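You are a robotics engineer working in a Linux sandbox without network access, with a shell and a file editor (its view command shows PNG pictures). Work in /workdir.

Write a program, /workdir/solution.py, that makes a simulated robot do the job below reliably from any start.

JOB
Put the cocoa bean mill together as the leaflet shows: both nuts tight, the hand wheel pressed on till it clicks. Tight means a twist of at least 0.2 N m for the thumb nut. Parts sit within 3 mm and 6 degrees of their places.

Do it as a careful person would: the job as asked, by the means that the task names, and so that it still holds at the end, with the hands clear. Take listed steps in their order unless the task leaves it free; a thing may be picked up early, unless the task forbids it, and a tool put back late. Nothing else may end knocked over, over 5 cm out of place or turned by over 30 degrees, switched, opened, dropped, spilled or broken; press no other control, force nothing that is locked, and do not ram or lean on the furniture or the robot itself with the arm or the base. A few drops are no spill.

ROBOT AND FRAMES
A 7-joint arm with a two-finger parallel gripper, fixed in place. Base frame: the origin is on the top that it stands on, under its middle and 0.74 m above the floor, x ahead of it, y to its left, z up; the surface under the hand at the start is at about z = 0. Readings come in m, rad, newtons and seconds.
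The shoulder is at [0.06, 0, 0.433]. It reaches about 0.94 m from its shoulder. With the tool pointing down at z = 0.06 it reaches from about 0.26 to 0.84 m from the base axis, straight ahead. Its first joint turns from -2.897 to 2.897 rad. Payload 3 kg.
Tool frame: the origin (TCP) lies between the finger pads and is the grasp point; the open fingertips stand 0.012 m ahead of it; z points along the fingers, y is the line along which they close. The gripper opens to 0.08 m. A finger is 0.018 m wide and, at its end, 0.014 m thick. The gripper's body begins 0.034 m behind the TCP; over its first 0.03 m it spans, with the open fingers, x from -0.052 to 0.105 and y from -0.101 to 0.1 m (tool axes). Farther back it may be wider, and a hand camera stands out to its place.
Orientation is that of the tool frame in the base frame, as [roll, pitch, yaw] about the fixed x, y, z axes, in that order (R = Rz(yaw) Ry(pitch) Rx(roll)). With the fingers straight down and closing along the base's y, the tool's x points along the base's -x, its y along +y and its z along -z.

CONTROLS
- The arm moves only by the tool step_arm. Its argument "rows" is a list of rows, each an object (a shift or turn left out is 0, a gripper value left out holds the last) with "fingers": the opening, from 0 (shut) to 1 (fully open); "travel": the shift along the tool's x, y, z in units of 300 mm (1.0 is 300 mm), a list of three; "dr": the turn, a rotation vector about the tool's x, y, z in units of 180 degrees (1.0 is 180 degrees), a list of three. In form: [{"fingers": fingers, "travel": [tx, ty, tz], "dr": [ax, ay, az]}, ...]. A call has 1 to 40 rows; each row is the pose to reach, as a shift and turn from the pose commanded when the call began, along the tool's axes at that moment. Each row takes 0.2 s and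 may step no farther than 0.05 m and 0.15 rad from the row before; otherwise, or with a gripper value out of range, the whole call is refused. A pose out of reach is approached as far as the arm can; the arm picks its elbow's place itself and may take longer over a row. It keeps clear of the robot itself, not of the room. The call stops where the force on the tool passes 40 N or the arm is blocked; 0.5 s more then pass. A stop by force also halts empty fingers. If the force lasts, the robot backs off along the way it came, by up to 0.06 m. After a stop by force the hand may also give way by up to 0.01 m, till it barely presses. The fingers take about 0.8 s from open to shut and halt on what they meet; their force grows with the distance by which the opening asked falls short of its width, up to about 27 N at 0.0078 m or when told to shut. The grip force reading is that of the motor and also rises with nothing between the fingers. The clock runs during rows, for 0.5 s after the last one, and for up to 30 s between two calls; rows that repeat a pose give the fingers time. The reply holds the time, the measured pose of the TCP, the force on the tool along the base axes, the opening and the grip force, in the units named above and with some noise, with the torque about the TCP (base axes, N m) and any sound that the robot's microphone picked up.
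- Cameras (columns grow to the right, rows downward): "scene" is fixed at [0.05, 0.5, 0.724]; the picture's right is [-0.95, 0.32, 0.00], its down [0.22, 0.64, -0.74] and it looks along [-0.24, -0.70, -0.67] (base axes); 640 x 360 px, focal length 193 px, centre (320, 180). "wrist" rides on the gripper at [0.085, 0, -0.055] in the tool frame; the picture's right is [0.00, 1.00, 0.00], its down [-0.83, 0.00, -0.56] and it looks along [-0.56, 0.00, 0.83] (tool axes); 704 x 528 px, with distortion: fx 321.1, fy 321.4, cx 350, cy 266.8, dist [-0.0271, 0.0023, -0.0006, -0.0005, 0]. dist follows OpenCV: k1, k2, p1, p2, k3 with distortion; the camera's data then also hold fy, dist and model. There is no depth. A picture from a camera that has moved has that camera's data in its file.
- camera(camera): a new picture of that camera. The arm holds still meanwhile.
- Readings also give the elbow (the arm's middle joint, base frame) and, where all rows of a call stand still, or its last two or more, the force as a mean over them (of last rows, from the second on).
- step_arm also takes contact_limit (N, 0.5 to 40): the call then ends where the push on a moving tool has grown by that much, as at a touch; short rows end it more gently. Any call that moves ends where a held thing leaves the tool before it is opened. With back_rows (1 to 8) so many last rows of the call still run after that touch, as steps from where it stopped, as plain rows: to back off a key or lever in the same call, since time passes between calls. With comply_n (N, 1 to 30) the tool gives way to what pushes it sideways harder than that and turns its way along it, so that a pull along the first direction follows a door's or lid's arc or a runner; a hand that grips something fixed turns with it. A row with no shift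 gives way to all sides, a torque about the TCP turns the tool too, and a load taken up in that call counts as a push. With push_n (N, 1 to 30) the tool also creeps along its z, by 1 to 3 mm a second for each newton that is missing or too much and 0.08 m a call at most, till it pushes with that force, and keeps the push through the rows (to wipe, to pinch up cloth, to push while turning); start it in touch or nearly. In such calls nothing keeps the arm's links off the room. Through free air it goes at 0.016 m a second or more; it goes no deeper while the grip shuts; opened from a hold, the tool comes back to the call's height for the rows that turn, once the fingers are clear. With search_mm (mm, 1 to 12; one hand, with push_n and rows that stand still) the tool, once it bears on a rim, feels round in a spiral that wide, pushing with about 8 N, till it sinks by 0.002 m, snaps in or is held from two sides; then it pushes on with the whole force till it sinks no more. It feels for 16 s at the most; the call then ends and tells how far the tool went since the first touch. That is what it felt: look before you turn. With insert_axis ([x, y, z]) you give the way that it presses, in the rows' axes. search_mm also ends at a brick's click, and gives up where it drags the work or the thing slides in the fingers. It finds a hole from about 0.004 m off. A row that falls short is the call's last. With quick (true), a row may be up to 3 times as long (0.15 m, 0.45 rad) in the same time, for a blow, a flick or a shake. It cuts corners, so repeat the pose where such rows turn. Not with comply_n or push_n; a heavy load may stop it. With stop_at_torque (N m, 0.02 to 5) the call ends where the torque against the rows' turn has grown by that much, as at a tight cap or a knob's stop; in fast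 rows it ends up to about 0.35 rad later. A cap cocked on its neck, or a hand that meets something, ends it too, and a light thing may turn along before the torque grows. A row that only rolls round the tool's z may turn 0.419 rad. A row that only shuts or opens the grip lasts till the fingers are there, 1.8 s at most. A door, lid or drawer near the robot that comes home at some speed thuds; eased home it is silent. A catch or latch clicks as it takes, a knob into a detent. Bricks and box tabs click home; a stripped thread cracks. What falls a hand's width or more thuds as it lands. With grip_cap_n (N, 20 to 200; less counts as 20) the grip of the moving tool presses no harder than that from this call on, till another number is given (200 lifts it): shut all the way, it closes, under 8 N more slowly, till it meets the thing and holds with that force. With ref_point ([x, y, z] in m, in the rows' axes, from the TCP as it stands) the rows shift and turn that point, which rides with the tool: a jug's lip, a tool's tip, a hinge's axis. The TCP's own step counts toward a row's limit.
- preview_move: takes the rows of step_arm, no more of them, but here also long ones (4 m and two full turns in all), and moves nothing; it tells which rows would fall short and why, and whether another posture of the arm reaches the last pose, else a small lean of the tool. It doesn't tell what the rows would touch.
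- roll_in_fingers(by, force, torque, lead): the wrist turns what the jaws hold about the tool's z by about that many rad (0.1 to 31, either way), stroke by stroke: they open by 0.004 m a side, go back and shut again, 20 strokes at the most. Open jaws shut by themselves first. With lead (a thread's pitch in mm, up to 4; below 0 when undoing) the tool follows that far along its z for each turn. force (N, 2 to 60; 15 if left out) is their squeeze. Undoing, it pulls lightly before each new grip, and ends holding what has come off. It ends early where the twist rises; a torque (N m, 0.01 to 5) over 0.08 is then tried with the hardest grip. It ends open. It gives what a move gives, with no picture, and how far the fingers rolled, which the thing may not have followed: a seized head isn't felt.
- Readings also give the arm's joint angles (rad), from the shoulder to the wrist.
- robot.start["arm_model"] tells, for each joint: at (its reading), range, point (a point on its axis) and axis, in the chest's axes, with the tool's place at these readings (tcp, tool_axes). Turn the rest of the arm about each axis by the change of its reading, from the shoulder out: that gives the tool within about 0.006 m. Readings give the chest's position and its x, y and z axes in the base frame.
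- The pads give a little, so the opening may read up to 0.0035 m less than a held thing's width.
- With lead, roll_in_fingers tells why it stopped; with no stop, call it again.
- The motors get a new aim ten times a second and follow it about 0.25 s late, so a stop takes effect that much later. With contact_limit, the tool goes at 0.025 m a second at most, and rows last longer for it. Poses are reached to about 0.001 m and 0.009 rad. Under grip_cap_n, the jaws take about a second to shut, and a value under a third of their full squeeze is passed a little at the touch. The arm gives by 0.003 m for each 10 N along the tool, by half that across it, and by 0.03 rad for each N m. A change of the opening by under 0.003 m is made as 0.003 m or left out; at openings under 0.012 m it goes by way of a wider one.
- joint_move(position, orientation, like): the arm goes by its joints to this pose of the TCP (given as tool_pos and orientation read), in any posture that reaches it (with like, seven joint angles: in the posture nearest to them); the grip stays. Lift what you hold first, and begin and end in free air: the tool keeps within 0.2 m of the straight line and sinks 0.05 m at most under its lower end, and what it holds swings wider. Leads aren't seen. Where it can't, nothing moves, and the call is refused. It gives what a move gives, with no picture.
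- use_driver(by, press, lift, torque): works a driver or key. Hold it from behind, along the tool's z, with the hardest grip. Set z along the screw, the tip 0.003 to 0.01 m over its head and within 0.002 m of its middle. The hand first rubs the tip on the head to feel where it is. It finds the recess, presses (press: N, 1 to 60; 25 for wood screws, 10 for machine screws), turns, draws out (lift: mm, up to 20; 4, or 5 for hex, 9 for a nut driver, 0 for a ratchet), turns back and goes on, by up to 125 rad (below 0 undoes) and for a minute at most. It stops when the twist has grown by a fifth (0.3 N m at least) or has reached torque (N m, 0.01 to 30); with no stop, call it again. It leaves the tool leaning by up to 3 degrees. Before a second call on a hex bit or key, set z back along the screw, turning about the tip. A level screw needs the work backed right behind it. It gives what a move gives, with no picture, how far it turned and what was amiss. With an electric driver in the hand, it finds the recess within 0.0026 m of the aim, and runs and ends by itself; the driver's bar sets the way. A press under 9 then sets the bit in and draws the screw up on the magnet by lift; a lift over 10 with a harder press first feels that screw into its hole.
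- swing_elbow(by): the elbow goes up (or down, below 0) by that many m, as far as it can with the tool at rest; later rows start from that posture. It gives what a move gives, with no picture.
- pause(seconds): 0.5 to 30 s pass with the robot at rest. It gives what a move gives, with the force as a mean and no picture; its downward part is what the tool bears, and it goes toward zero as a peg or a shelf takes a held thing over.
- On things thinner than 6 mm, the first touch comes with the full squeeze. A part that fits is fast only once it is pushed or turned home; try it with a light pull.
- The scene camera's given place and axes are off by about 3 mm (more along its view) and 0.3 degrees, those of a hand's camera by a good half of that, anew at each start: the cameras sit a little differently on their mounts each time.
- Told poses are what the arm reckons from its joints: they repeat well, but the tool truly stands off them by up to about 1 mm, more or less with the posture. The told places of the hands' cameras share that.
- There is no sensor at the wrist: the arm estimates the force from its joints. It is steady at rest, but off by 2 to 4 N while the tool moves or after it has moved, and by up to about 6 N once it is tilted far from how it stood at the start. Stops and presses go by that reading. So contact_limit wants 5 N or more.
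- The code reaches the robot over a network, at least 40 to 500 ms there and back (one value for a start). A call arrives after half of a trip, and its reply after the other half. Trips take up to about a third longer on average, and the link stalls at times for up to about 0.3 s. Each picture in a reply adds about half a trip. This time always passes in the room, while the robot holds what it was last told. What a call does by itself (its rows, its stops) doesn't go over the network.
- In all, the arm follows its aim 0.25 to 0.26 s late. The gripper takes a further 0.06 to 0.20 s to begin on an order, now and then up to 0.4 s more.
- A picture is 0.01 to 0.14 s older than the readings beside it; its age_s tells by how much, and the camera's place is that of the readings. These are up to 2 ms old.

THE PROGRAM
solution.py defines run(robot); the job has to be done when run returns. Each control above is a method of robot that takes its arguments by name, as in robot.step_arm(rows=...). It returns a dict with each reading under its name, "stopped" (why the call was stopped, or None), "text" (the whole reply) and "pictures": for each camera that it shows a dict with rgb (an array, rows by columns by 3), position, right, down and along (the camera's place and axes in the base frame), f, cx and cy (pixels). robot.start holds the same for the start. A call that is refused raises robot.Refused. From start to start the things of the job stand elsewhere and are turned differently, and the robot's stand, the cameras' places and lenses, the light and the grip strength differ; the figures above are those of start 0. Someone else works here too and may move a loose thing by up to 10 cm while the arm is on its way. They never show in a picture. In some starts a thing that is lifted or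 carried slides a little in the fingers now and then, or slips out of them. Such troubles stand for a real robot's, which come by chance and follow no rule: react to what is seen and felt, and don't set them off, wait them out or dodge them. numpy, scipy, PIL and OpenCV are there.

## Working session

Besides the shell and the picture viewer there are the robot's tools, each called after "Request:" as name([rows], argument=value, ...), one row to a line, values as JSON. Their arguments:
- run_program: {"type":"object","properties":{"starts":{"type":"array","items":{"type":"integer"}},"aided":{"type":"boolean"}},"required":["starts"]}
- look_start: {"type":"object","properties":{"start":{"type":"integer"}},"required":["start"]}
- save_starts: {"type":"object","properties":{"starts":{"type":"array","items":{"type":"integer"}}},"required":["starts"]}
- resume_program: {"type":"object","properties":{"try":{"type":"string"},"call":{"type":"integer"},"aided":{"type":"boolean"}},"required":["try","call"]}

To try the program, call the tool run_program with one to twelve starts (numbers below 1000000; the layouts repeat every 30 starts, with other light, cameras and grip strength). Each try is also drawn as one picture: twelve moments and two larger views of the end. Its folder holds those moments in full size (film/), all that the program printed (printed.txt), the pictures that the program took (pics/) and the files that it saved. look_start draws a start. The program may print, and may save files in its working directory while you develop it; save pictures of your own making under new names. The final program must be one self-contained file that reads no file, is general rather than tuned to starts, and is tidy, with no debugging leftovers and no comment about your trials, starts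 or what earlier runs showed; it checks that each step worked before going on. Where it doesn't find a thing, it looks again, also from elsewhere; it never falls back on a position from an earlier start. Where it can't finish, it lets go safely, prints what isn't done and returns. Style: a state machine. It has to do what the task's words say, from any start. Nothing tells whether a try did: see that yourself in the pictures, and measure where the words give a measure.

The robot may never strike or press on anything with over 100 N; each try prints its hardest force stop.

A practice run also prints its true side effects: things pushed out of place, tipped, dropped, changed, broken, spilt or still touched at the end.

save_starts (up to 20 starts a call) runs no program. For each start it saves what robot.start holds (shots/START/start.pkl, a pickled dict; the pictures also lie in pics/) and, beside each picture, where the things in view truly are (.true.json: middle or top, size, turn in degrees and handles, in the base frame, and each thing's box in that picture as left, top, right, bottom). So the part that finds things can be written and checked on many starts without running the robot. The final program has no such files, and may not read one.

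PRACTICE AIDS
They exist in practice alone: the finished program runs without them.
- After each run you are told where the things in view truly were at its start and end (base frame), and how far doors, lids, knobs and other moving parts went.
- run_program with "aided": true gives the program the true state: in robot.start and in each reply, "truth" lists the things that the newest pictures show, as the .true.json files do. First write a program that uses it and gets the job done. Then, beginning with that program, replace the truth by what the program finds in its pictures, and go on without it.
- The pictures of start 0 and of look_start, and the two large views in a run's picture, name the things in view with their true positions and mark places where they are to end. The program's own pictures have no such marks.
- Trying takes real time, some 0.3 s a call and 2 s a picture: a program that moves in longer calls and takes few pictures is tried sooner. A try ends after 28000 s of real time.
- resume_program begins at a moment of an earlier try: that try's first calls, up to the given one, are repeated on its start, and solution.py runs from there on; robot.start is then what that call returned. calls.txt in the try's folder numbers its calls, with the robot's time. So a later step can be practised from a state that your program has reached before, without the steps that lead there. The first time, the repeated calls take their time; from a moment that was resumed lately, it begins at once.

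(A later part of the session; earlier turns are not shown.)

```bash
cd /workdir && grep -n "" runs/040_start160/log.txt | sed -n '1,400p' | cut -c1-200 | tail -150
```

```text
236:[inspect] drive roller t=331 #187 real 353 
237:   #188 joint_move  -> [-329.2  101.   178.9] F[-1.   0.6  1.2] w54.7 
238:   #189 pause  -> [-329.7  100.2  179.1] F[ 0.1 -0.2  1.5] w54.7 
239:   #191 joint_move  -> [-384.4   36.7  171.6] F[ 0.  -1.4 -0.3] w54.7 
240:   #192 pause  -> [-384.4   36.9  171.8] F[ 0.1 -1.5 -0.3] w54.7 
241:   #194 joint_move  -> [-369.1  -34.4  143.2] F[ 0.1  0.4 -0.2] w54.7 
242:   #195 pause  -> [-369.   -34.2  143.2] F[0.1 0.5 0.1] w54.7 
243:   p049 refit 0.24 n602 at [-247.7   31.1   15.7] moved [ 2.   1.  -2.1] rot [-0.9  2.9  0.5]
244:   p049 refit 0.23 n643 at [-246.8   29.6   21.5] moved [ 2.8 -0.5 -1.6] rot [-1.3  0.8  2. ]
245:   p049 refit 0.19 n586 at [-248.    30.6   17.3] moved [ 1.7  0.5 -2.7] rot [1.7 4.3 0.5]
246:   p049 refit 0.16 n549 at [-251.    29.9   23.3] moved [-1.4 -0.2 -1.7] rot [ 0.2 -9.2  1.9]
247:   p049 refit 0.12 n552 at [-248.6   27.    20.1] moved [ 1.1 -3.1 -3.1] rot [ 0.2 -4.3  1.7]
248:   p049 refit 0.28 n605 at [-247.8   30.4   17.6] moved [ 1.8  0.3 -2.5] rot [1.  0.5 0.5]
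249:   p049 refit 0.23 n659 at [-248.6   32.2   27.9] moved [ 1.   2.1 -1.3] rot [-3.6 -2.2 -1.7]
250:   p049 refit 0.19 n693 at [-247.7   30.7   15. ] moved [ 0.1 -0.3 -2.8] rot [-0.   1.9  0.1]
251:   p049 refit 0.25 n766 at [-246.2   32.5   20.8] moved [ 1.6  1.6 -2.4] rot [-3.5 -2.4 -0.2]
252:   p049 refit 0.19 n678 at [-247.3   30.6   15. ] moved [ 0.5 -0.4 -5. ] rot [ 0.7  6.5 -0.5]
253:   p049 refit 0.14 n610 at [-245.6   29.3   28.2] moved [ 2.3 -1.7 -1. ] rot [-0.2  0.3  4.9]
254:   p049 refit 0.18 n500 at [-246.6   29.4   19.1] moved [ 1.3 -1.5 -4.1] rot [-1.1 -3.3  5.3]
255:   p049 refit 0.24 n755 at [-246.9   32.6   21. ] moved [0.9 1.6 1. ] rot [-0.7  2.  -1.2]
256:   p049 refit 0.15 n782 at [-246.3   30.4   21.9] moved [ 1.6 -0.5 -3. ] rot [-3.8 -0.9  2.1]
257:   p049 refit 0.12 n631 at [-250.2   22.2   15.6] moved [ 3.6 -3.2 -2.2] rot [ 1.2  2.6 -0.9]
258:   p049 refit 0.11 n647 at [-250.2   22.3   15.4] moved [ 3.6 -3.2 -4.7] rot [-1.4 -2.4 -0.2]
259:   p049 refit 0.11 n609 at [-252.2   26.3   23. ] moved [ 1.6  0.9 -0.1] rot [-0.2  3.5 -1.7]
260:   p049 refit 0.08 n605 at [-254.    27.1   24.1] moved [-0.2  1.7 -0.9] rot [-0.  -0.5  0.3]
261:   p049 refit 0.09 n594 at [-250.5   24.8   18.6] moved [ 3.3 -0.6 -1.5] rot [ 0.7 -0.5  0.4]
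262:   p049 refit 0.09 n701 at [-253.    26.7   25.5] moved [0.8 1.3 2.4] rot [-1.1 -2.2  0.1]
263:   p049 refit 0.11 n717 at [-252.4   22.4   30.1] moved [ 1.4 -3.   0.8] rot [-1.2 -1.9  0.3]
264:   p049 refit 0.32 n644 at [-247.5   31.6   19.3] moved [0.3 1.2 1.7] rot [-0.4  3.2 -1.9]
265:   p049 refit 0.23 n750 at [-246.8   32.4   20.6] moved [-1.1  1.9  3.3] rot [-2.4  1.3 -0.7]
266:   p049 refit 0.23 n749 at [-246.8   32.1   20.3] moved [-1.1  1.7  2.9] rot [-1.1  0.8 -0.5]
267:[search] drive roller t=346 #196 real 369 
268:   #197 joint_move  -> [ -0.1  62.3 320.9] F[-0.1 -1.9  0.8] w54.7 
269:   #198 pause  -> [ -0.1  62.1 320.9] F[-0.5 -1.6  1.2] w54.7 
270:   #200 joint_move  -> [  0.3  31.3 320.5] F[ 0.8 -2.4  1.7] w54.7 
271:   #201 pause  -> [  0.3  31.7 320.5] F[ 0.8 -2.1  1.4] w54.7 
272:   #203 joint_move  -> [ -0.2 230.6 320.7] F[-1.2 -0.3  0.8] w54.7 
273:   #204 pause  -> [ -0.2 230.6 320.6] F[-1.3 -0.5  0.8] w54.7 
274:   #206 joint_move  -> [199.7  31.1 320.9] F[ 1.6 -0.8  1.6] w54.7 
275:   #207 pause  -> [199.8  31.  320.8] F[ 1.9 -1.1  2. ] w54.7 
276:   #209 joint_move  -> [-200.7   30.6  321.2] F[-0.4 -2.   1.3] w54.7 
277:   #210 pause  -> [-200.6   30.6  321.2] F[-0.1 -1.8  1.3] w54.7 
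278:   #212 joint_move  -> [ -76.8 -168.4  306.8] F[ 0.9 -1.5  1.9] w54.7 
279:   #213 pause  -> [ -76.9 -168.5  306.8] F[ 0.8 -1.6  1.9] w54.7 
280:   #215 joint_move  -> [-200.6  231.6  320.8] F[-0.9  0.   1.6] w54.7 
281:   #216 pause  -> [-200.7  231.7  320.8] F[-1.2 -0.5  2.5] w54.7 
282:   #218 joint_move  -> [199.7 231.7 320.9] F[-0.3 -1.3  1.7] w54.7 
283:   #219 pause  -> [199.4 232.  320.8] F[-0.5 -1.6  1.8] w54.7 
284:   #221 joint_move  -> [-200.6 -188.5  320.9] F[-0.5 -0.7  1.5] w54.7 
285:   #222 pause  -> [-200.5 -188.1  320.8] F[-0.5 -0.6  1.5] w54.7 
286:   #224 joint_move  -> [  95.7 -416.5  260.4] F[ 0.6  0.  -1.3] w54.7 
287:   #225 pause  -> [  95.5 -416.4  260.4] F[ 0.6 -0.1 -1.2] w54.7 
288:   #227 joint_move  -> [-401.1  -89.9  320.6] F[-1.7 -0.5  0.5] w54.7 
289:   #228 pause  -> [-400.   -90.6  320.7] F[-0.5 -0.6  0. ] w54.7 
290:   #230 joint_move  -> [ 48.1 223.4 341.2] F[-0.6  0.5  2. ] w54.7 
291:   #231 joint_move  -> [399.3  31.4 320.8] F[-0.7 -1.3  1. ] w54.7 
292:   #232 pause  -> [399.1  31.8 320.9] F[-0.8 -1.2  1.1] w54.7 
293:   #234 joint_move  -> [ 99.4 284.7 349.8] F[-1.  -0.9  1. ] w54.7 
294:   #235 joint_move  -> [-399.2  109.6  320.9] F[-1.   0.3 -0.1] w54.7 
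295:   #236 pause  -> [-399.   109.9  320.9] F[-2.   0.7 -0.5] w54.7 
296:   #238 joint_move  -> [-398.2  110.1  409.1] F[-1.1 -1.6  1.8] w54.7 
297:   #239 joint_move  -> [ 95.5 320.2 482.7] F[ 0.2 -0.3  0.6] w54.7 
298:   #240 joint_move  -> [398.8 231.9 410.5] F[-0.7 -0.2  1.4] w54.7 
299:   #241 joint_move  -> [399.5 231.3 321.2] F[-0.2 -1.9  2. ] w54.7 
300:   #242 pause  -> [399.4 231.2 321.2] F[-0.3 -2.2  2.1] w54.7 
301:   #244 joint_move  -> [ 454.5 -133.6  299.8] F[ 0.3 -2.5  1.3] w54.7 
302:   #245 pause  -> [ 454.7 -133.3  299.8] F[ 0.3 -2.2  1.1] w54.7 
303:   #247 joint_move  -> [101.4 205.8 337.7] F[-0.7 -0.6  0.8] w54.7 
304:   #248 joint_move  -> [-230.7   70.6  335.5] F[-0.7 -0.6  1.3] w54.7 
305:   #249 joint_move  -> [-399.7 -312.   320.2] F[-1.7 -0.6 -0.2] w54.7 
306:   #250 pause  -> [-399.  -310.7  320.4] F[-1.3 -0.7  0.6] w54.7 
307:   leads []
308:[choose] drive roller t=440 #251 real 447 no drive roller was found
309:[search] drive roller t=440 #251 real 447 
310:   leads ['[-335.9   68.8    9.9]']
311:[inspect] drive roller t=440 #251 real 447 
312:   #252 joint_move  -> [-329.5   98.2  179.9] F[ 0.5 -1.7  2.8] w54.7 
313:   #253 pause  -> [-329.6   98.1  180.1] F[ 0.4 -1.8  2.2] w54.7 
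314:   #255 joint_move  -> [-384.9   36.6  171.7] F[ 0.4 -0.2  1.4] w54.7 
315:   #256 pause  -> [-384.8   36.7  171.9] F[ 0.4 -0.4  1.3] w54.7 
316:   #258 joint_move  -> [-369.8  -34.9  143.3] F[-0.6  0.2  1.1] w54.7 
317:   #259 pause  -> [-369.7  -34.7  143.4] F[-0.4  0.1  1.2] w54.7 
318:   p068 refit 0.20 n592 at [-247.7   31.3   15.4] moved [ 2.3  1.5 -2.4] rot [-1.4  3.1  1.4]
319:   p068 refit 0.22 n650 at [-246.8   29.3   21.7] moved [ 3.1 -0.4 -1.4] rot [0.8 0.8 2.5]
320:   p068 refit 0.17 n590 at [-248.    30.5   20. ] moved [ 1.9  0.8 -0.2] rot [0.3 2.9 0.2]
321:   p068 refit 0.13 n541 at [-248.9   29.1   23.4] moved [ 1.  -0.6 -1.6] rot [-1.3 -7.6  1.9]
322:   p068 refit 0.11 n588 at [-249.5   28.    22. ] moved [ 0.4 -1.7 -1. ] rot [-1.6 -3.5 -0.1]
323:   p068 refit 0.30 n640 at [-247.3   31.    18.4] moved [ 2.7  1.3 -1.8] rot [ 1.9  5.5 -2.2]
324:   p068 refit 0.25 n656 at [-248.8   31.5   28.2] moved [ 1.1  1.8 -1.2] rot [-0.4 -2.2 -1. ]
325:   p068 refit 0.17 n684 at [-247.6   31.1   15.3] moved [ 1.2  1.8 -2.5] rot [-0.9  3.1  1.9]
326:   p068 refit 0.18 n781 at [-246.7   30.5   20.9] moved [ 2.1  1.2 -2.1] rot [0.7 1.7 0.4]
327:   p068 refit 0.13 n707 at [-247.9   29.3   24.9] moved [ 0.9 -0.   4.7] rot [-0.   2.8 -0.6]
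328:   p068 refit 0.14 n633 at [-247.8   28.8   28.5] moved [ 1.1 -0.6 -0.9] rot [-1.8 -0.   5.6]
329:   p068 refit 0.13 n552 at [-248.6   26.9   20.3] moved [ 0.3 -2.4 -2.7] rot [-0.9 -2.4  3.2]
330:   p068 refit 0.21 n744 at [-247.6   31.3   18.9] moved [ 1.2  2.  -1.3] rot [ 4.3  2.5 -0.6]
331:   p068 refit 0.14 n802 at [-248.    29.5   23.7] moved [ 0.9  0.1 -1.4] rot [ 1.4 -3.2 -1.6]
332:   p068 refit 0.02 n777 at [-250.6   26.8   11.7] moved [-0.7 -0.2 -6.1] rot [-8.2 -0.7 -1.2]
333:   p068 refit 0.03 n772 at [-250.2   24.8   19.4] moved [-0.3 -2.2 -3.6] rot [-9.  -1.8 -3. ]
334:   p068 refit 0.03 n763 at [-249.9   24.8   19.7] moved [-0.1 -2.1 -5.3] rot [-2.8 -0.  -0.2]
335:   p068 refit 0.03 n736 at [-250.2   25.3    8.4] moved [ -0.3  -1.7 -11.8] rot [-3.9 -1.1 -4.6]
336:   p068 refit 0.03 n747 at [-248.8   22.8   22.3] moved [ 1.2 -4.2 -0.8] rot [ 0.9 -0.   0. ]
337:   p068 refit 0.03 n763 at [-248.6   26.1   31.7] moved [ 1.3 -0.9  2.3] rot [-5.9  0.1 -1.3]
338:   p068 refit 0.02 n790 at [-249.5   24.3   18.8] moved [ 0.4 -2.7 -1.4] rot [-1.8 -0.2  0.7]
339:   p068 refit 0.30 n638 at [-247.2   31.    18.4] moved [0.1 0.  0. ] rot [-0.8 -0.   0.2]
340:   p068 refit 0.22 n750 at [-246.7   32.2   20.4] moved [-1.4  1.3  2.4] rot [ 0.1 -2.3  1.3]
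341:   p068 refit 0.21 n748 at [-246.6   32.2   20.3] moved [-1.3  1.3  2.3] rot [ 0.1 -2.2  1.3]
342:[search] drive roller t=456 #260 real 461 
343:   #261 joint_move  -> [  0.4  60.9 320.9] F[ 0.7 -0.3  1.8] w54.7 
344:   #262 pause  -> [  0.   61.1 320.9] F[ 0.6 -0.3  1.6] w54.7 
345:   #264 joint_move  -> [ -0.4  31.  320.6] F[ 0.  -1.   1.5] w54.7 
346:   #265 pause  -> [ -0.4  31.3 320.6] F[-0.1 -1.1  1.4] w54.7 
347:   #267 joint_move  -> [ -0.2 231.5 320.6] F[-0.4  0.7  1.3] w54.7 
348:   #268 pause  -> [ -0.4 231.2 320.7] F[-0.5  0.7  1.4] w54.7 
349:   #270 joint_move  -> [199.6  31.1 321.1] F[ 0.2 -1.5  1.7] w54.7 
350:   #271 pause  -> [199.5  31.2 321.1] F[ 0.3 -1.4  1.7] w54.7 
351:   #273 joint_move  -> [-200.9   30.5  321.1] F[-1.  -2.   0.5] w54.7 
352:   #274 pause  -> [-200.4   31.7  321. ] F[-0.4 -1.9  1.5] w54.7 
353:   #276 joint_move  -> [ -76.9 -169.2  306.5] F[ 0.1 -1.5  0.6] w54.7 
354:   #277 pause  -> [ -76.8 -169.2  306.4] F[ 0.3 -1.6  1.3] w54.7 
355:   #279 joint_move  -> [-199.7  231.5  320.7] F[-2.4  1.   1.3] w54.7 
356:   #280 pause  -> [-199.9  231.1  321.1] F[-2.3  1.   1.4] w54.7 
357:   #282 joint_move  -> [198.9 232.2 320.9] F[-0.1 -1.3  1.2] w54.7 
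358:   #283 pause  -> [198.8 232.1 320.8] F[-0.2 -1.2  1. ] w54.7 
359:   #285 joint_move  -> [-201.1 -188.1  321. ] F[-0.4 -1.8  1.3] w54.7 
360:   #286 pause  -> [-201.1 -187.6  321. ] F[-0.4 -1.9  1.3] w54.7 
361:   #288 joint_move  -> [  95.6 -416.7  261.2] F[-0.6  1.9  0.4] w54.7 
362:   #289 pause  -> [  95.5 -416.4  260.8] F[-1.4  0.9  1.3] w54.7 
363:   #291 joint_move  -> [-400.   -92.4  320.7] F[-0.9  0.5  0.4] w54.7 
364:   #292 pause  -> [-400.   -92.4  320.6] F[-0.9  0.6  0.5] w54.7 
365:   #294 joint_move  -> [ 47.1 222.8 340.9] F[0.  1.1 1.4] w54.7 
366:   #295 joint_move  -> [399.5  31.6 320.6] F[ 0.9 -1.5  0.8] w54.7 
367:   #296 pause  -> [399.5  31.6 320.6] F[ 0.8 -1.3  0.8] w54.7 
368:   #298 joint_move  -> [102.  284.8 349.3] F[-1.2  0.1  3.3] w54.7 
369:   #299 joint_move  -> [-398.9  108.9  321. ] F[-0.7 -0.4  2. ] w54.7 
370:   #300 pause  -> [-398.8  109.   321. ] F[-0.5 -0.4  1.9] w54.7 
371:   #302 joint_move  -> [-398.4  109.6  361.2] F[0.2 0.5 1.1] w54.7 
372:   #303 joint_move  -> [ 95.1 320.  483.4] F[-1.  -0.5  1.3] w54.7 
373:   #304 joint_move  -> [400.3 231.  410. ] F[-0.3 -1.1  1.5] w54.7 
374:   #305 joint_move  -> [399.8 232.2 320.2] F[-0.8  0.1  2.7] w54.7 
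375:   #306 pause  -> [399.8 232.  320.2] F[-1.   0.   2.7] w54.7 
376:   #308 joint_move  -> [ 454.4 -133.9  299.5] F[-0.1 -2.2  1.1] w54.7 
377:   #309 pause  -> [ 454.6 -133.5  299.3] F[ 0.2 -2.6  1.4] w54.7 
378:   #311 joint_move  -> [101.9 206.3 337. ] F[-0.2 -1.5  2. ] w54.7 
379:   #312 joint_move  -> [-231.5   69.7  335. ] F[-0.4 -1.4  1.9] w54.7 
380:   #313 joint_move  -> [-399.6 -309.7  321. ] F[-0.7 -0.1  0.5] w54.7 
381:   #314 pause  -> [-399.6 -309.8  320.9] F[-0.7 -0.1  0.4] w54.7 
382:   leads []
383:[choose] drive roller t=550 #315 real 537 no drive roller was found
384:[give_up] drive roller t=550 #315 real 537 
385:Not done: drive roller, idle roller, left clamp bar, right clamp bar, left thumb nut, right thumb nut, hand wheel, bean hopper, nib pan ().
```

```bash
cd /workdir && export OMP_NUM_THREADS=1 OPENBLAS_NUM_THREADS=1; grep -v refit runs/040_start160/log.txt | sed -n '85,160p' | cut -c1-160; cat dev/show.py; python3 dev/show.py 040_160:47,48,49,54
```

```text
   #64 step_arm  -> [  2.8 155.9  47.5] F[-1.1 -1.  -1.6] w16.0 
   #65 step_arm  -> [-16.6 164.6  81.7] F[-1.   0.6 -2.5] w16.0 
   #66 joint_move  -> [-16.5 164.7  81.6] F[-0.1 -1.1  0.7] w16.0 
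   #67 step_arm  -> [  0.1 147.8 110.5] F[ 0.8 -0.7 -2.1] w16.0 
   #68 joint_move  -> [ -0.6 148.5 110.6] F[-0.3 -0.3  0. ] w16.0 
   #69 step_arm  -> [ 29.2  92.6 135.8] F[ 0.8 -0.7 -0.8] w16.0 
   #70 joint_move  -> [ 29.6  93.3 135.5] F[ 1.1 -1.  -0.3] w16.0 
   #71 step_arm  -> [ 51.1   0.2 166.1] F[ 1.  -0.2 -1.2] w16.0 
   #72 step_arm {'contact_limit': 10} -> [ 50.4  -0.6 139.4] F[ 0.4 -1.3  1.2] w16.0 
[line_up] right bearing block t=132 #72 real 161 
   #73 step_arm {'contact_limit': 10} -> [ 51.5   0.3 139.9] F[-0.2  0.3 -0.6] w16.0 
   #74 pause  -> [ 51.3   0.6 140.1] F[-0.4  0.6  0.1] w16.0 
   p016 see_held 0.71 n250 at [ 0.2  0.2 18. ] moved [ 0.3  0.2 -0.3] rot [-0.2  0.   0.2]
   p016 see_mill 0.57 n1757 at [-0.8  0.2  0.3] moved [-0.8  0.2  0.3] rot [-0.1  0.1 -0. ]
   #76 step_arm {'contact_limit': 10} -> [ 51.1   0.6 130.8] F[-0.5 -0.1  0.9] w16.0 
   #77 pause  -> [ 51.3   0.6 130.9] F[-0.5 -0.1  0.8] w16.0 
   p017 see_held 0.71 n250 at [ 0.4  0.2 17.9] moved [ 0.2 -0.  -0.1] rot [-0.   0.   0.1]
   p017 see_mill 0.57 n1767 at [-0.9  0.1  0.1] moved [-0.1 -0.1 -0.1] rot [-0.   0.1  0. ]
[insert] right bearing block t=138 #78 real 174 
   #79 step_arm {'contact_limit': 10} -> [51.   0.6 80.4] F[0.3 0.1 0.5] w16.0 stopped in row 23: TOUCH
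   depth left 0.8
[release] right bearing block t=144 #79 real 189 
   #80 step_arm  -> [50.9  0.6 80.4] F[0.6 0.  1. ] w20.9 
[check] right bearing block t=146 #80 real 190 
   #81 pause  -> [50.9  0.6 80.4] F[0.6 0.1 0.7] w20.9 
   p018 see_mill 0.60 n1930 at [-0.8  0.1 -0.1] moved [ 0.1  0.  -0.2] rot [0.2 0.1 0. ]
   p018 see_on_mill 0.57 n185 at [50.3  0.  62.4] moved [-0.2 -0.1  1. ] rot [-0.1 -0.2 -0. ]
[next_step] right bearing block t=147 #82 real 192 
   #83 step_arm  -> [ 50.9   0.7 140.4] F[-1.2 -0.4  0.6] w20.9 
   #84 step_arm  -> [ 50.2  -0.5 142.4] F[-1.4 -1.4 -1.6] w20.9 
[choose] drive roller t=151 #84 real 194 
   plan drive roller at [-332.8   35.8   27. ] tilt 0 w50 o62 lean 0 cost 0.7 -> mill [  0.  -20.2  96. ] lean 5 cost 1.9
[approach] drive roller t=151 #84 real 195 
   #85 step_arm  -> [ 50.2  -0.5 142.3] F[-1.2 -1.3 -1.4] w61.6 
   #86 joint_move  -> [ 50.4  -0.1 182.5] F[-0.4 -0.9  1.5] w61.6 
   #87 joint_move  -> [-333.2   35.6  164.6] F[ 0.3 -2.2 -0.1] w61.6 
   #88 pause  -> [-333.    35.6  164.5] F[ 0.3 -2.1 -0.2] w61.6 
   p019 see_thing 0.64 n264 at [-334.3   34.4   27. ] moved [-1.5 -1.4  0. ] rot [0.  0.  0.3]
   p019 see_thing 0.64 n264 at [-334.3   34.4   27. ] moved [ 0. -0.  0.] rot [ 0. -0. -0.]
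   #90 step_arm {'contact_limit': 10} -> [-333.9   34.6   78. ] F[-0.4 -0.2  1.9] w61.6 
   #91 pause  -> [-333.7   34.6   78.1] F[-0.4 -0.1  2. ] w61.6 
   p020 see_thing 0.77 n395 at [-334.2   34.5   27. ] moved [0.1 0.1 0. ] rot [ 0.  0. -0.]
   p020 see_thing 0.77 n395 at [-334.2   34.5   27. ] moved [-0. -0.  0.] rot [-0.  0.  0.]
[pick] drive roller t=166 #92 real 206 
   #93 step_arm {'contact_limit': 8} -> [-334.3   34.6   48.5] F[-0.3 -2.2  1.7] w61.6 
   #94 step_arm  -> [-334.2   34.5   48.5] F[-0.1 -1.8  1.9] w49.8 
[carry] drive roller t=172 #94 real 210 
   #95 step_arm  -> [-334.1   33.9   78.5] F[-0.1 -2.1 -4.2] w49.8 
   #96 step_arm  -> [-335.6   34.1  119.2] F[ 0.1  0.6 -3.9] w49.8 
   #97 step_arm  -> [-322.1   59.4  159.2] F[ 0.3 -0.4 -3.8] w49.8 
   #98 step_arm  -> [-245.6   92.6  197.5] F[-0.8  0.5  1.7] w4.2 stopped in row 4: the held thing left the tool
[lost] drive roller t=178 #98 real 218 
   #99 step_arm  -> [-245.6   92.8  197.6] F[-0.6 -0.2  1.7] w54.7 
[mislay] drive roller t=180 #99 real 219 the part slipped from the fingers
[survey] drive roller t=180 #99 real 219 
   #100 joint_move  -> [-300.    20.6  401.1] F[ 0.6  0.8 -0.4] w54.7 
   #101 pause  -> [-300.2   20.8  400.6] F[ 0.6  0.9 -0.4] w54.7 
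   #103 joint_move  -> [  0.   21.3 400.9] F[ 0.6 -0.1  1.4] w54.7 
   #104 pause  -> [ -0.2  21.3 400.8] F[0.5 0.2 1.4] w54.7 
   #106 joint_move  -> [312.   64.3 491. ] F[ 1.1 -0.5  1.7] w54.7 
   #107 joint_move  -> [300.1  21.1 400.4] F[ 0.1 -2.   2.6] w54.7 
   #108 pause  -> [300.1  21.3 400.7] F[ 0.1 -1.9  2.6] w54.7 
   #110 joint_move  -> [349.8 181.4 400.6] F[-0.3 -0.2  2.1] w54.7 
   #111 pause  -> [349.8 181.2 400.6] F[-0.2  0.4  1.8] w54.7 
   #113 joint_move  -> [245.7  19.7 322.8] F[ 0.8 -3.4  2.7] w54.7 
   #114 pause  -> [246.   20.  322.9] F[ 0.7 -3.2  2.7] w54.7 
   #116 joint_move  -> [-201.1 -158.9  400.9] F[ 0.2 -1.4  1.8] w54.7 
   #117 pause  -> [-200.8 -158.6  400.8] F[ 0.3 -1.5  2. ] w54.7 
   #119 joint_move  -> [-300.1  181.9  400.6] F[ 0.1 -0.9  1.9] w54.7 
   #120 pause  -> [-300.3  181.6  400.7] F[ 0.  -1.2  1.8] w54.7 
   loose [('bean hopper', '[164.7  74.6   0. ]'), ('nib pan', '[422.7  65.9   0. ]'), ('hand wheel', '[ -13.4 -148.8    0. ]'), ('clamp bar', '[-75.1 -84.1   0.
[choose] drive roller t=213 #121 real 250 
[search] drive roller t=213 #121 real 250 
   leads ['[-335.9   68.8    9.9]']
[inspect] drive roller t=213 #121 real 250 
   #122 joint_move  -> [-313.7  175.4  183.1] F[ 0.9 -0.6  1.9] w54.7 
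from lib import *
KINDS={k.name:k for k in (BLOCKS,BARS,NUTS,DRIVE,IDLE,WHEELS,HOPPERS,PANS,RESTS,MILLS)}
def rd(tag):
    if '_' in tag: return sorted(glob.glob('/workdir/runs/%s_start%s'%tuple(tag.split('_'))))[-1]+'/'
    return sorted(glob.glob('/workdir/runs/'+(tag+'*' if len(tag)==3 and tag[0]=='0' or tag[0]=='r' and 0 else tag[1:]+'_*' if tag[0]=='r' else '*_start'+tag)))[-1]+'/'
def pic(tag,n):
    D=pickle.load(open(rd(tag)+'p%03d.pkl'%n,'rb'))
    if 'jpg' in D['pic']: D['pic']['rgb']=cv2.imdecode(np.frombuffer(D['pic'].pop('jpg'),np.uint8),1)
    v=View(D['pic'],D['mount']); v.tool=v.told@inverse(D['camera'])
    v.hide([apply(v.tool,p) for p in finger_outlines(D['width'])]); v.D=D; v.name='%s p%d'%(tag,n); return v
def room_of(v):
    R=Room(); R.mill=v.D['mill']; R.leaflet=v.D['leaflet']; R.loose=[Thing(KINDS[n],p) for n,p in v.D['loose']]; R.fitted=[Thing(KINDS[n],p) for n,p in v.D['fitted']]; return R
def fits(tag):
    f=rd(tag)+'fits.pkl'; out=[]
    if os.path.exists(f):
        with open(f,'rb') as h:
            while True:
                try: out.append(pickle.load(h))
                except EOFError: break
    return out
if __name__=='__main__':
    ims=[]; full='-f' in sys.argv; raw='-r' in sys.argv; size=400
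    for a in [a for a in sys.argv[1:] if not a.startswith('-')]:
        tag,ns=a.split(':')
        for n in map(int,ns.split(',')):
            v=pic(tag,n); F=[(KINDS[k].shape,p) for i,k,p,w in fits(tag) if i==n]
            if not F and v.D['thing']:
                k=KINDS[v.D['thing'][0]]; F=[(k.shape,v.tool@v.D['held'] if v.D['held'] is not None else v.D['thing'][1])]
            if full:
                im=np.ascontiguousarray(v.rgb[...,::-1]).copy()
                for sh,T in ([] if raw else F):
                    e=Edges(sh,T,v,[o for o in F if o[0] is not sh],step=3); e.place(T)
                    for p in e.pixels: cv2.circle(im,(int(p[0]*16),int(p[1]*16)),10,(255,0,255),-1,cv2.LINE_AA,4)
                cv2.putText(im,v.name,(3,14),0,0.5,(0,255,255),1); ims.append(im)
            else: ims.append(overlay(v,F,size=size,pad=40))
    grid(ims,min(len(ims),2 if full else 4))Traceback (most recent call last):
  File "/workdir/dev/show.py", line 35, in <module>
    else: ims.append(overlay(v,F,size=size,pad=40))
                     ~~~~~~~^^^^^^^^^^^^^^^^^^^^^^
  File "/workdir/dev/lib.py", line 16, in overlay
    P=np.vstack(E)
    return _nx.concatenate(arrs, 0, dtype=dtype, casting=casting)
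           ~~~~~~~~~~~~~~~^^^^^^^^^^^^^^^^^^^^^^^^^^^^^^^^^^^^^^^
ValueError: need at least one array to concatenate
```

View /workdir/tmp/a.png

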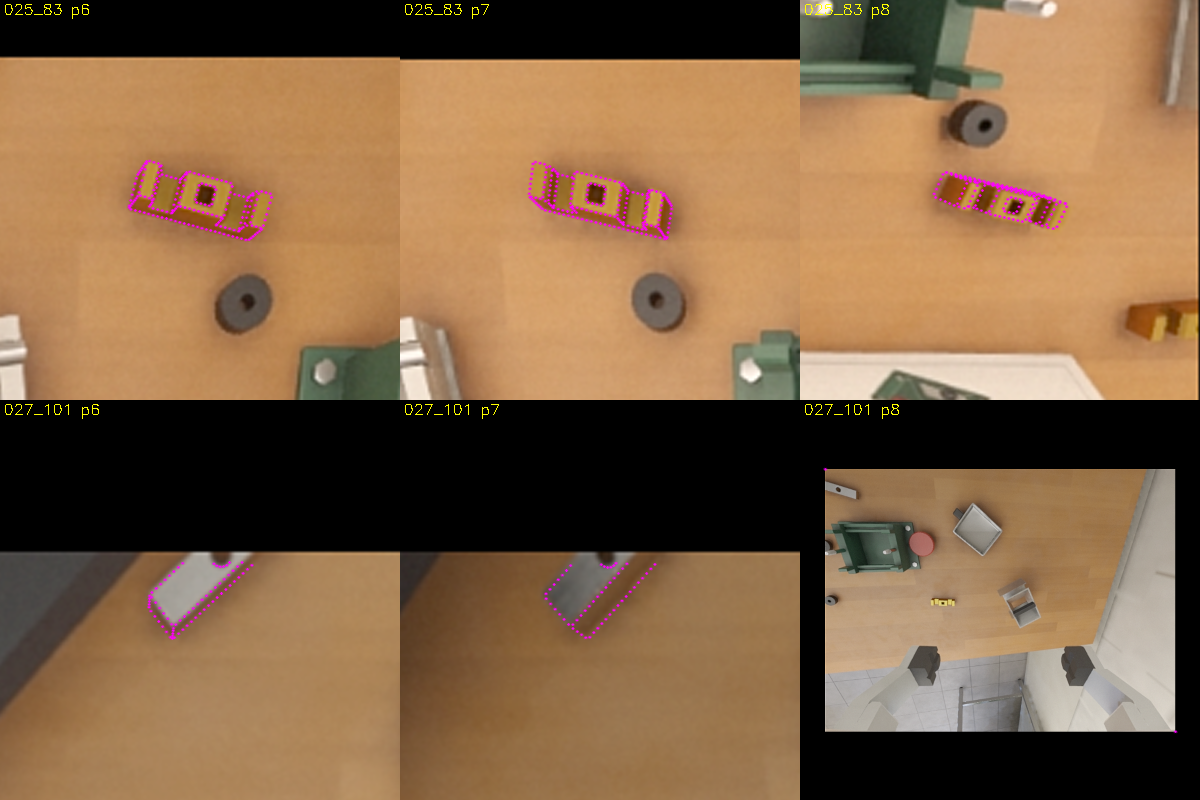

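```bash
cd /workdir && export OMP_NUM_THREADS=1 OPENBLAS_NUM_THREADS=1; python3 dev/show.py 040_160:47,48,49,54 -f -r; cat src/i_kinds.py; sed -n '/def drive\|DRIVE_\|ROLLER/,+3p' src/d_parts.py | head -40
```

```text
# --------------------------------------------------------------------------
# The kinds of parts, how each is held, and the leaflet's steps
# --------------------------------------------------------------------------

TABLE_GAP = 0.002
LEANS = np.radians(np.arange(-75, 76, 5))

# The room left beside each open finger, and what it costs to make do with that.
SLACKS = ((0.006, 0.0), (0.003, 0.6))


def pointing_down(lean):
    """The tool's attitude as it shuts along y and leans about that line. A lean above 0 raises the camera."""
    return turn(X_AXIS, np.pi) @ turn(Y_AXIS, lean)


def leaning(poses):
    """How far tools lean from pointing straight down, in rad."""
    return np.arccos(np.clip(-poses[..., 2, 2], -1, 1))


class Grasps:
    """Grasps of a part where it lies, all at one opening.

    `works` are the tool's poses and `lies` the part's, as the twin that each grasp is told for. `helds` are the part's
    poses in the tool's axes once the fingers have shut.
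    """

    def __init__(self, works, lies, helds, costs, width, opening):
        self.works, self.lies, self.helds, self.costs = works, lies, helds, costs
        self.width, self.opening = width, opening


class Hold:
    """A way to hold a part for fitting it, told for the part upright: point, width and `back` in mm, angles in degrees.

    The fingers shut either side of the point along a level line; `back` draws the tool back along its own axis.
    """

    def __init__(self, point, closing, width, lean=0, cost=0.0, back=0.0):
        self.tool = (shift(*np.multiply(point, MM)) @ turn(Z_AXIS, np.radians(closing + 90))
                     @ pointing_down(np.radians(lean)) @ shift(z=-back * MM))
        self.held, self.width, self.cost = inverse(self.tool), width * MM, cost

    def grasps(self, kind, pose):
        works = pose @ kind.twins @ self.tool
        works = works[(leaning(works) < 1.35) & (np.abs(works[:, 2, 1]) < 0.3)]
        helds, costs = np.tile(self.held, (len(works), 1, 1)), self.cost + 1.2 * leaning(works)
        return [Grasps(works, works @ self.held, helds, costs + extra, self.width, self.width + 2 * slack)
                for slack, extra in SLACKS if len(works)]


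class Pinch:
    """Two opposite faces that serve for moving a part on the table however it lies, as the box between them (mm)."""

    TOOLS = np.array([pointing_down(lean) @ shift(x, 0, z)
                      for lean, x, z in itertools.product(LEANS, (0, -0.005, 0.005), (0, -0.005, -0.009))])

    def __init__(self, solid, across, cost=0.0):
        low, high = solid.min(0) * MM, solid.max(0) * MM
        self.axis, self.width, self.middle, self.cost = np.eye(3)[across], (high - low)[across], (low + high) / 2, cost
        patch = np.array(list(itertools.product(*np.linspace(low, high, 7).T)))
        self.patch = patch[patch[:, across] == low[across]]

    def frames(self, kind, pose):
        """Axes between the faces with y across them and z upward, each with the part's pose as that twin."""
        twins = pose @ kind.twins
        slopes = np.abs(twins[:, 2, :3] @ self.axis)
        frames = {}
        for twin, sign in itertools.product(twins[slopes < min(0.35, slopes.min() + 0.05)], (1, -1)):
            y = sign * twin[:3, :3] @ self.axis
            x = unit(np.cross(y, Z_AXIS))
            frame = transform(apply(twin, self.middle), np.c_[x, y, np.cross(x, y)])
            frames[tuple(np.round(frame.ravel(), 4) + 0.0)] = frame, twin
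        return np.reshape(list(frames.values()), (-1, 2, 1, 4, 4)).transpose(1, 0, 2, 3, 4)

    def grasps(self, kind, pose, aside):
        """Fingers that shut at a skew to the faces, or `aside` of their middle, draw the part into line."""
        frames, twins = self.frames(kind, pose)
        square = (frames @ self.TOOLS).reshape(-1, 4, 4)
        lies = np.repeat(twins, len(self.TOOLS), 1).reshape(-1, 4, 4)
        back = np.linalg.inv(lies)
        skews = np.radians((0, -15, 15, -30, 30) if kind.axis is None else (0,))
        for skew, (slack, extra) in itertools.product(skews if len(frames) else (), SLACKS):
            opening = self.width / np.cos(skew) + 0.018 * np.tan(abs(skew)) + 2 * (slack + abs(aside))
            if opening > WIDEST:
                continue
            body = gripper(opening)
            works = (frames @ turn(Z_AXIS, skew) @ shift(y=aside) @ self.TOOLS).reshape(-1, 4, 4)
            lifts = np.maximum(0, TABLE_GAP - body.lowest(works))[:, None] * Z_AXIS
            works, helds = displaced(works, lifts), np.linalg.inv(back @ displaced(square, lifts))
            x, _, z = (helds[:, :3, :3] @ self.patch.T + helds[:, :3, 3:]).transpose(1, 0, 2)
            cover = np.mean((np.abs(x) < 0.0078) & (z > -0.007) & (z < 0.0108), 1)
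            good = cover > 0.25
            if good.any():
                good[good] = kind.walls.clearance(body, back[good] @ works[good]) > MM
            if good.any():
                costs = (self.cost + extra + 1.7 * abs(skew) + 2 * (1 - cover) + 2 * leaning(works)
                         + 20 * np.linalg.norm(helds[:, :3, :3] @ self.middle + helds[:, :3, 3], axis=1))
                yield Grasps(works[good], lies[good], helds[good], costs[good], self.width, opening)


def about(axis, count):
    return [turn(axis, 2 * np.pi * i / count) for i in range(count)]


class Kind:
    """`twins` are the turns that leave a part as it looks, and `axis` is the one about which it is round."""

    def __init__(self, name, shape, twins, holds=(), pinches=(), axis=None, walls=None):
        self.name, self.shape, self.twins, self.axis = name, shape, np.array(twins), axis
        self.holds, self.pinches = sorted(holds, key=lambda hold: hold.cost), pinches
        self.walls = shape.boxes if walls is None else walls
        hull = ConvexHull(shape.corners - shape.centre)
        planes = np.unique(np.round(hull.equations, 6), axis=0)
        self.tips, self.faces = shape.corners[hull.vertices], planes[:, :3] / -planes[:, 3:]

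    def settled(self, ups):
        """What points up once the part has toppled from attitudes in which the given directions of it point up.

        It falls on to the face that the plumb line from its centre passes through, again and again.
        """
        following = np.argmax(self.faces @ self.faces.T, 1)
        for _ in range(3):
            following = following[following]
        return -unit(self.faces)[following[np.argmin(ups @ self.faces.T, -1)]]

    def tilt(self, ups):
        """How far the part is from upright when the given directions of it point up."""
        return np.arccos(np.clip(np.max(ups @ self.twins[:, 2, :3].T, -1), -1, 1))

    def at_rest(self, pose):
        """The pose in which the part ends on the table when it is let go at a pose."""
        rot = pose[:3, :3]
        lie = righting(rot @ self.settled(rot[2])) @ transform(rot=rot) @ shift(*-self.shape.centre)
        return shift(*apply(pose, self.shape.centre)[:2], -apply(lie, self.tips)[:, 2].min()) @ lie

    def stencil_for(self, up):
        lie = righting(up) @ shift(*-self.shape.centre)
        alike = np.sum(self.twins[:, :3, :3] @ up @ up > 0.999) if self.axis is None else 1
        turns = 0.0 if self.axis is not None and abs(self.axis @ up) > 0.99 else 2 * np.pi / alike
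        return Stencil(self.shape, shift(z=-apply(lie, self.tips)[:, 2].min()) @ lie, turns)

    def stencils(self):
        """One for each way in which the part is likely to come to rest, upright first."""
        ends = self.settled(unit(np.random.default_rng(0).normal(size=(2000, 3))))
        if self.axis is Z_AXIS:
            ends = np.c_[np.zeros(len(ends)), np.hypot(ends[:, 0], ends[:, 1]), ends[:, 2]]
        ups, up = [], Z_AXIS
        while len(ends):
            alike = np.max(ends @ (self.twins[:, :3, :3] @ up).T, 1) > 0.997
            if not ups or alike.sum() > 25:
                ups.append(up)
            ends = ends[~alike]
            up = ends[0] if len(ends) else None
        return [self.stencil_for(up) for up in ups]

    def nearest_twin(self, goal, pose):
        """The pose nearest to `pose` in which the part looks as it does at `goal`."""
        twins = goal @ self.twins
        best = twins[np.argmax(np.einsum('nab,ab->n', twins[:, :3, :3], pose[:3, :3]))]
        if self.axis is not None:
            best = best @ turn(self.axis, rotvec_of(inverse(best) @ pose) @ self.axis)
        return best


def oblong_pinches(height):
    """For a bearing block or a clamp bar."""
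    return ([Pinch(box(-8, 8, -8, 8, 0, height), across) for across in (0, 2)]
            + [Pinch(box(-7, 7, -33, 33, 0, min(height, 15)), 1), Pinch(box(-8, 8, 20, 33, 0, height), 0, 0.8),
               Pinch(box(-8, 8, 26, 33, 0, height), 2, 0.8)])


def leaning_holds(point, closing, width, leans=(-10, 10, -20, 20, 30), cost=0.0):
    return [Hold(point, closing, width, lean, cost + 0.02 * abs(lean)) for lean in leans]


HALF_TURN = about(Z_AXIS, 2)
ROLLS = about(X_AXIS, 72)
BAR_FLIPS = [shift(z=0.006) @ flip @ shift(z=-0.006) for flip in about(X_AXIS, 2)]
ROLLER_PINCHES = [Pinch(box(-8, 8, -17.8, 17.8, -2, 2), 1)]

BLOCKS = Kind('bearing block', BLOCK, HALF_TURN, leaning_holds((0, 0, 18), 0, 16, (0, -10, 10, -20, 20, 30)),
              oblong_pinches(18))
BARS = Kind('clamp bar', BAR, [a @ b for a in BAR_FLIPS for b in HALF_TURN],
            [Hold((0, 0, 15.5), 0, 16)] + leaning_holds((0, 0, 17.3), 0, 16, cost=0.3), oblong_pinches(12))
NUTS = Kind('thumb nut', NUT, about(Z_AXIS, 36), [Hold((0, 0, 16.5), 0, 26.6)],
            [Pinch(box(-13.3, 13.3, 0, 0, 4, 15), 0)], Z_AXIS)
DRIVE = Kind('drive roller', DRIVE_ROLLER, ROLLS, [Hold((0, 0, 0), closing, 49.6, back=21.5) for closing in (0, 180)],
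             ROLLER_PINCHES, X_AXIS)
IDLE = Kind('idle roller', IDLE_ROLLER, [a @ b for a in ROLLS for b in HALF_TURN],
            [Hold((0, 0, 0), 0, 49.6, back=21.5)], ROLLER_PINCHES, X_AXIS)
WHEELS = Kind('hand wheel', WHEEL, about(Z_AXIS, 24),
              [Hold((0, 0, 22), 0, 57.5, lean, cost)
               for lean, cost in ((30, 0), (45, 0), (15, 0.4), (0, 1.5), (-20, 2.5))]
              + [Hold((0, 0, 25), 0, 57.5, 53, 0.3, back=3), Hold((0, 0, 28.7), 0, 57.5, 60, 0.6, back=5.5)],
              [Pinch(box(-28.75, 28.75, 0, 0, 16, 27), 0), Pinch(box(-12, 12, 0, 0, 0, 12), 0, 0.3),
               Pinch(box(-6, 6, 17, 27, 15.8, 29), 2, 0.8)], Z_AXIS)
HOPPERS = Kind('bean hopper', HOPPER, HALF_TURN,
               leaning_holds((0, 0, 105), 90, 11.6, (0, -10, 10, -20, 20, -30, 30, -45, 45)),
               [Pinch(box(x - 7, x + 7, -5.8, 5.8, 99, 107.2), 1, abs(x) / 25) for x in (0, 20)]
               + [Pinch(box(-33.5, 33.5, y - 7, y + 7, 94, 100.5), 0, 1.5) for y in (0, 38)]
               + [Pinch(box(x - 7, x + 7, 42.3, 45, z, z + 14), 1, 1.0)
                  for x, z in ((0, 0), (-34, 0), (34, 0), (-34, 25), (34, 25))], walls=HOPPER_WALLS)
PANS = Kind('nib pan', PAN, [np.eye(4)], [Hold((0, -62.5, 19.5), 180, 17.2, lean) for lean in (-10, 0, -20)],
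            [Pinch(box(-8.6, 8.6, -69.5, -55, 8, 26.3), across) for across in (0, 2)]
            + [Pinch(box(x - 1.2, x + 1.2, y - 7, y + 7, 17, 29.8), 0, 1.0) for x in (-40, 40) for y in (-25, 0, 25)]
            + [Pinch(box(x - 7, x + 7, y - 1.2, y + 1.2, 17, 29.8), 1, 1.0) for x in (-25, 25) for y in (-46.6, 46.6)],
            walls=PAN_WALLS)
RESTS = Kind('roller rest', REST, HALF_TURN)
MILLS = Kind('frame', FRAME, HALF_TURN)


class Step:
    """A part and its seat in the mill's axes (mm).

    The part goes in against `way`, carried `raised` over its seat. It first meets the mill `entry` out from the
    seat. The fingers bring it up to `short` from there, or `slack` more. `aiming` and `securing` name the states
    that come before and after that.
    """

    def __init__(self, name, kind, seat, way, entry, short=0, slack=3, raised=0, rot=None,
                 aiming='line_up', securing='release'):
        self.name, self.kind, self.way, self.aiming, self.securing = name, kind, way, aiming, securing
        self.entry, self.short, self.slack = entry * MM, short * MM, slack * MM
        self.seat = transform(np.multiply(seat, MM), rot)
        self.aim = shift(z=raised * MM) @ self.seat
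        self.tries = self.faint_looks = 0


def leaflet_steps():
    def on_studs(name, kind, level, **options):
        return [Step('%s %s' % (side, name), kind, (x, 0, level), Z_AXIS, STUD_TOP - level, **options)
                for side, x in (('left', -STUD_X), ('right', STUD_X))]

    return (on_studs('bearing block', BLOCKS, WALL_TOP, slack=20)
            + [Step('drive roller', DRIVE, (0, -ROLLER_Y, ROLLER_Z), Z_AXIS, 12),
               Step('idle roller', IDLE, (0, ROLLER_Y, ROLLER_Z), Z_AXIS, 12)]
            + on_studs('clamp bar', BARS, WALL_TOP + 18, slack=14)
            + on_studs('thumb nut', NUTS, WALL_TOP + 30, short=8, securing='tighten')
            + [Step('hand wheel', WHEELS, (64, -ROLLER_Y, ROLLER_Z), X_AXIS, 17, slack=20, securing='press_on',
                    rot=rotation(Y_AXIS * np.pi / 2)),
               Step('bean hopper', HOPPERS, (0, 0, 44), Z_AXIS, 43),
               Step('nib pan', PANS, (0, 1, 5.6), -Y_AXIS, 106, short=58, slack=6, raised=2.5,
                    aiming='level', securing='leave_halfway')])
ROLLER_Y, ROLLER_Z = 18.3, 74.6
THREAD_PITCH = 1.25 * MM

# The twist (N m) asked in one bout of turning a nut after another. The arm only estimates it, so it is well over the
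ROLLER_STEEL = [lying(solid) for solid in [rod(17.8, -24.8, 24.8), rod(5, -60, 60, sides=20)]
                + mirrored([rod(8, 39.5, 41, sides=20)], 2)]
IDLE_ROLLER = Shape({STEEL: ROLLER_STEEL}, rough=1)
DRIVE_ROLLER = Shape({STEEL: ROLLER_STEEL,
```

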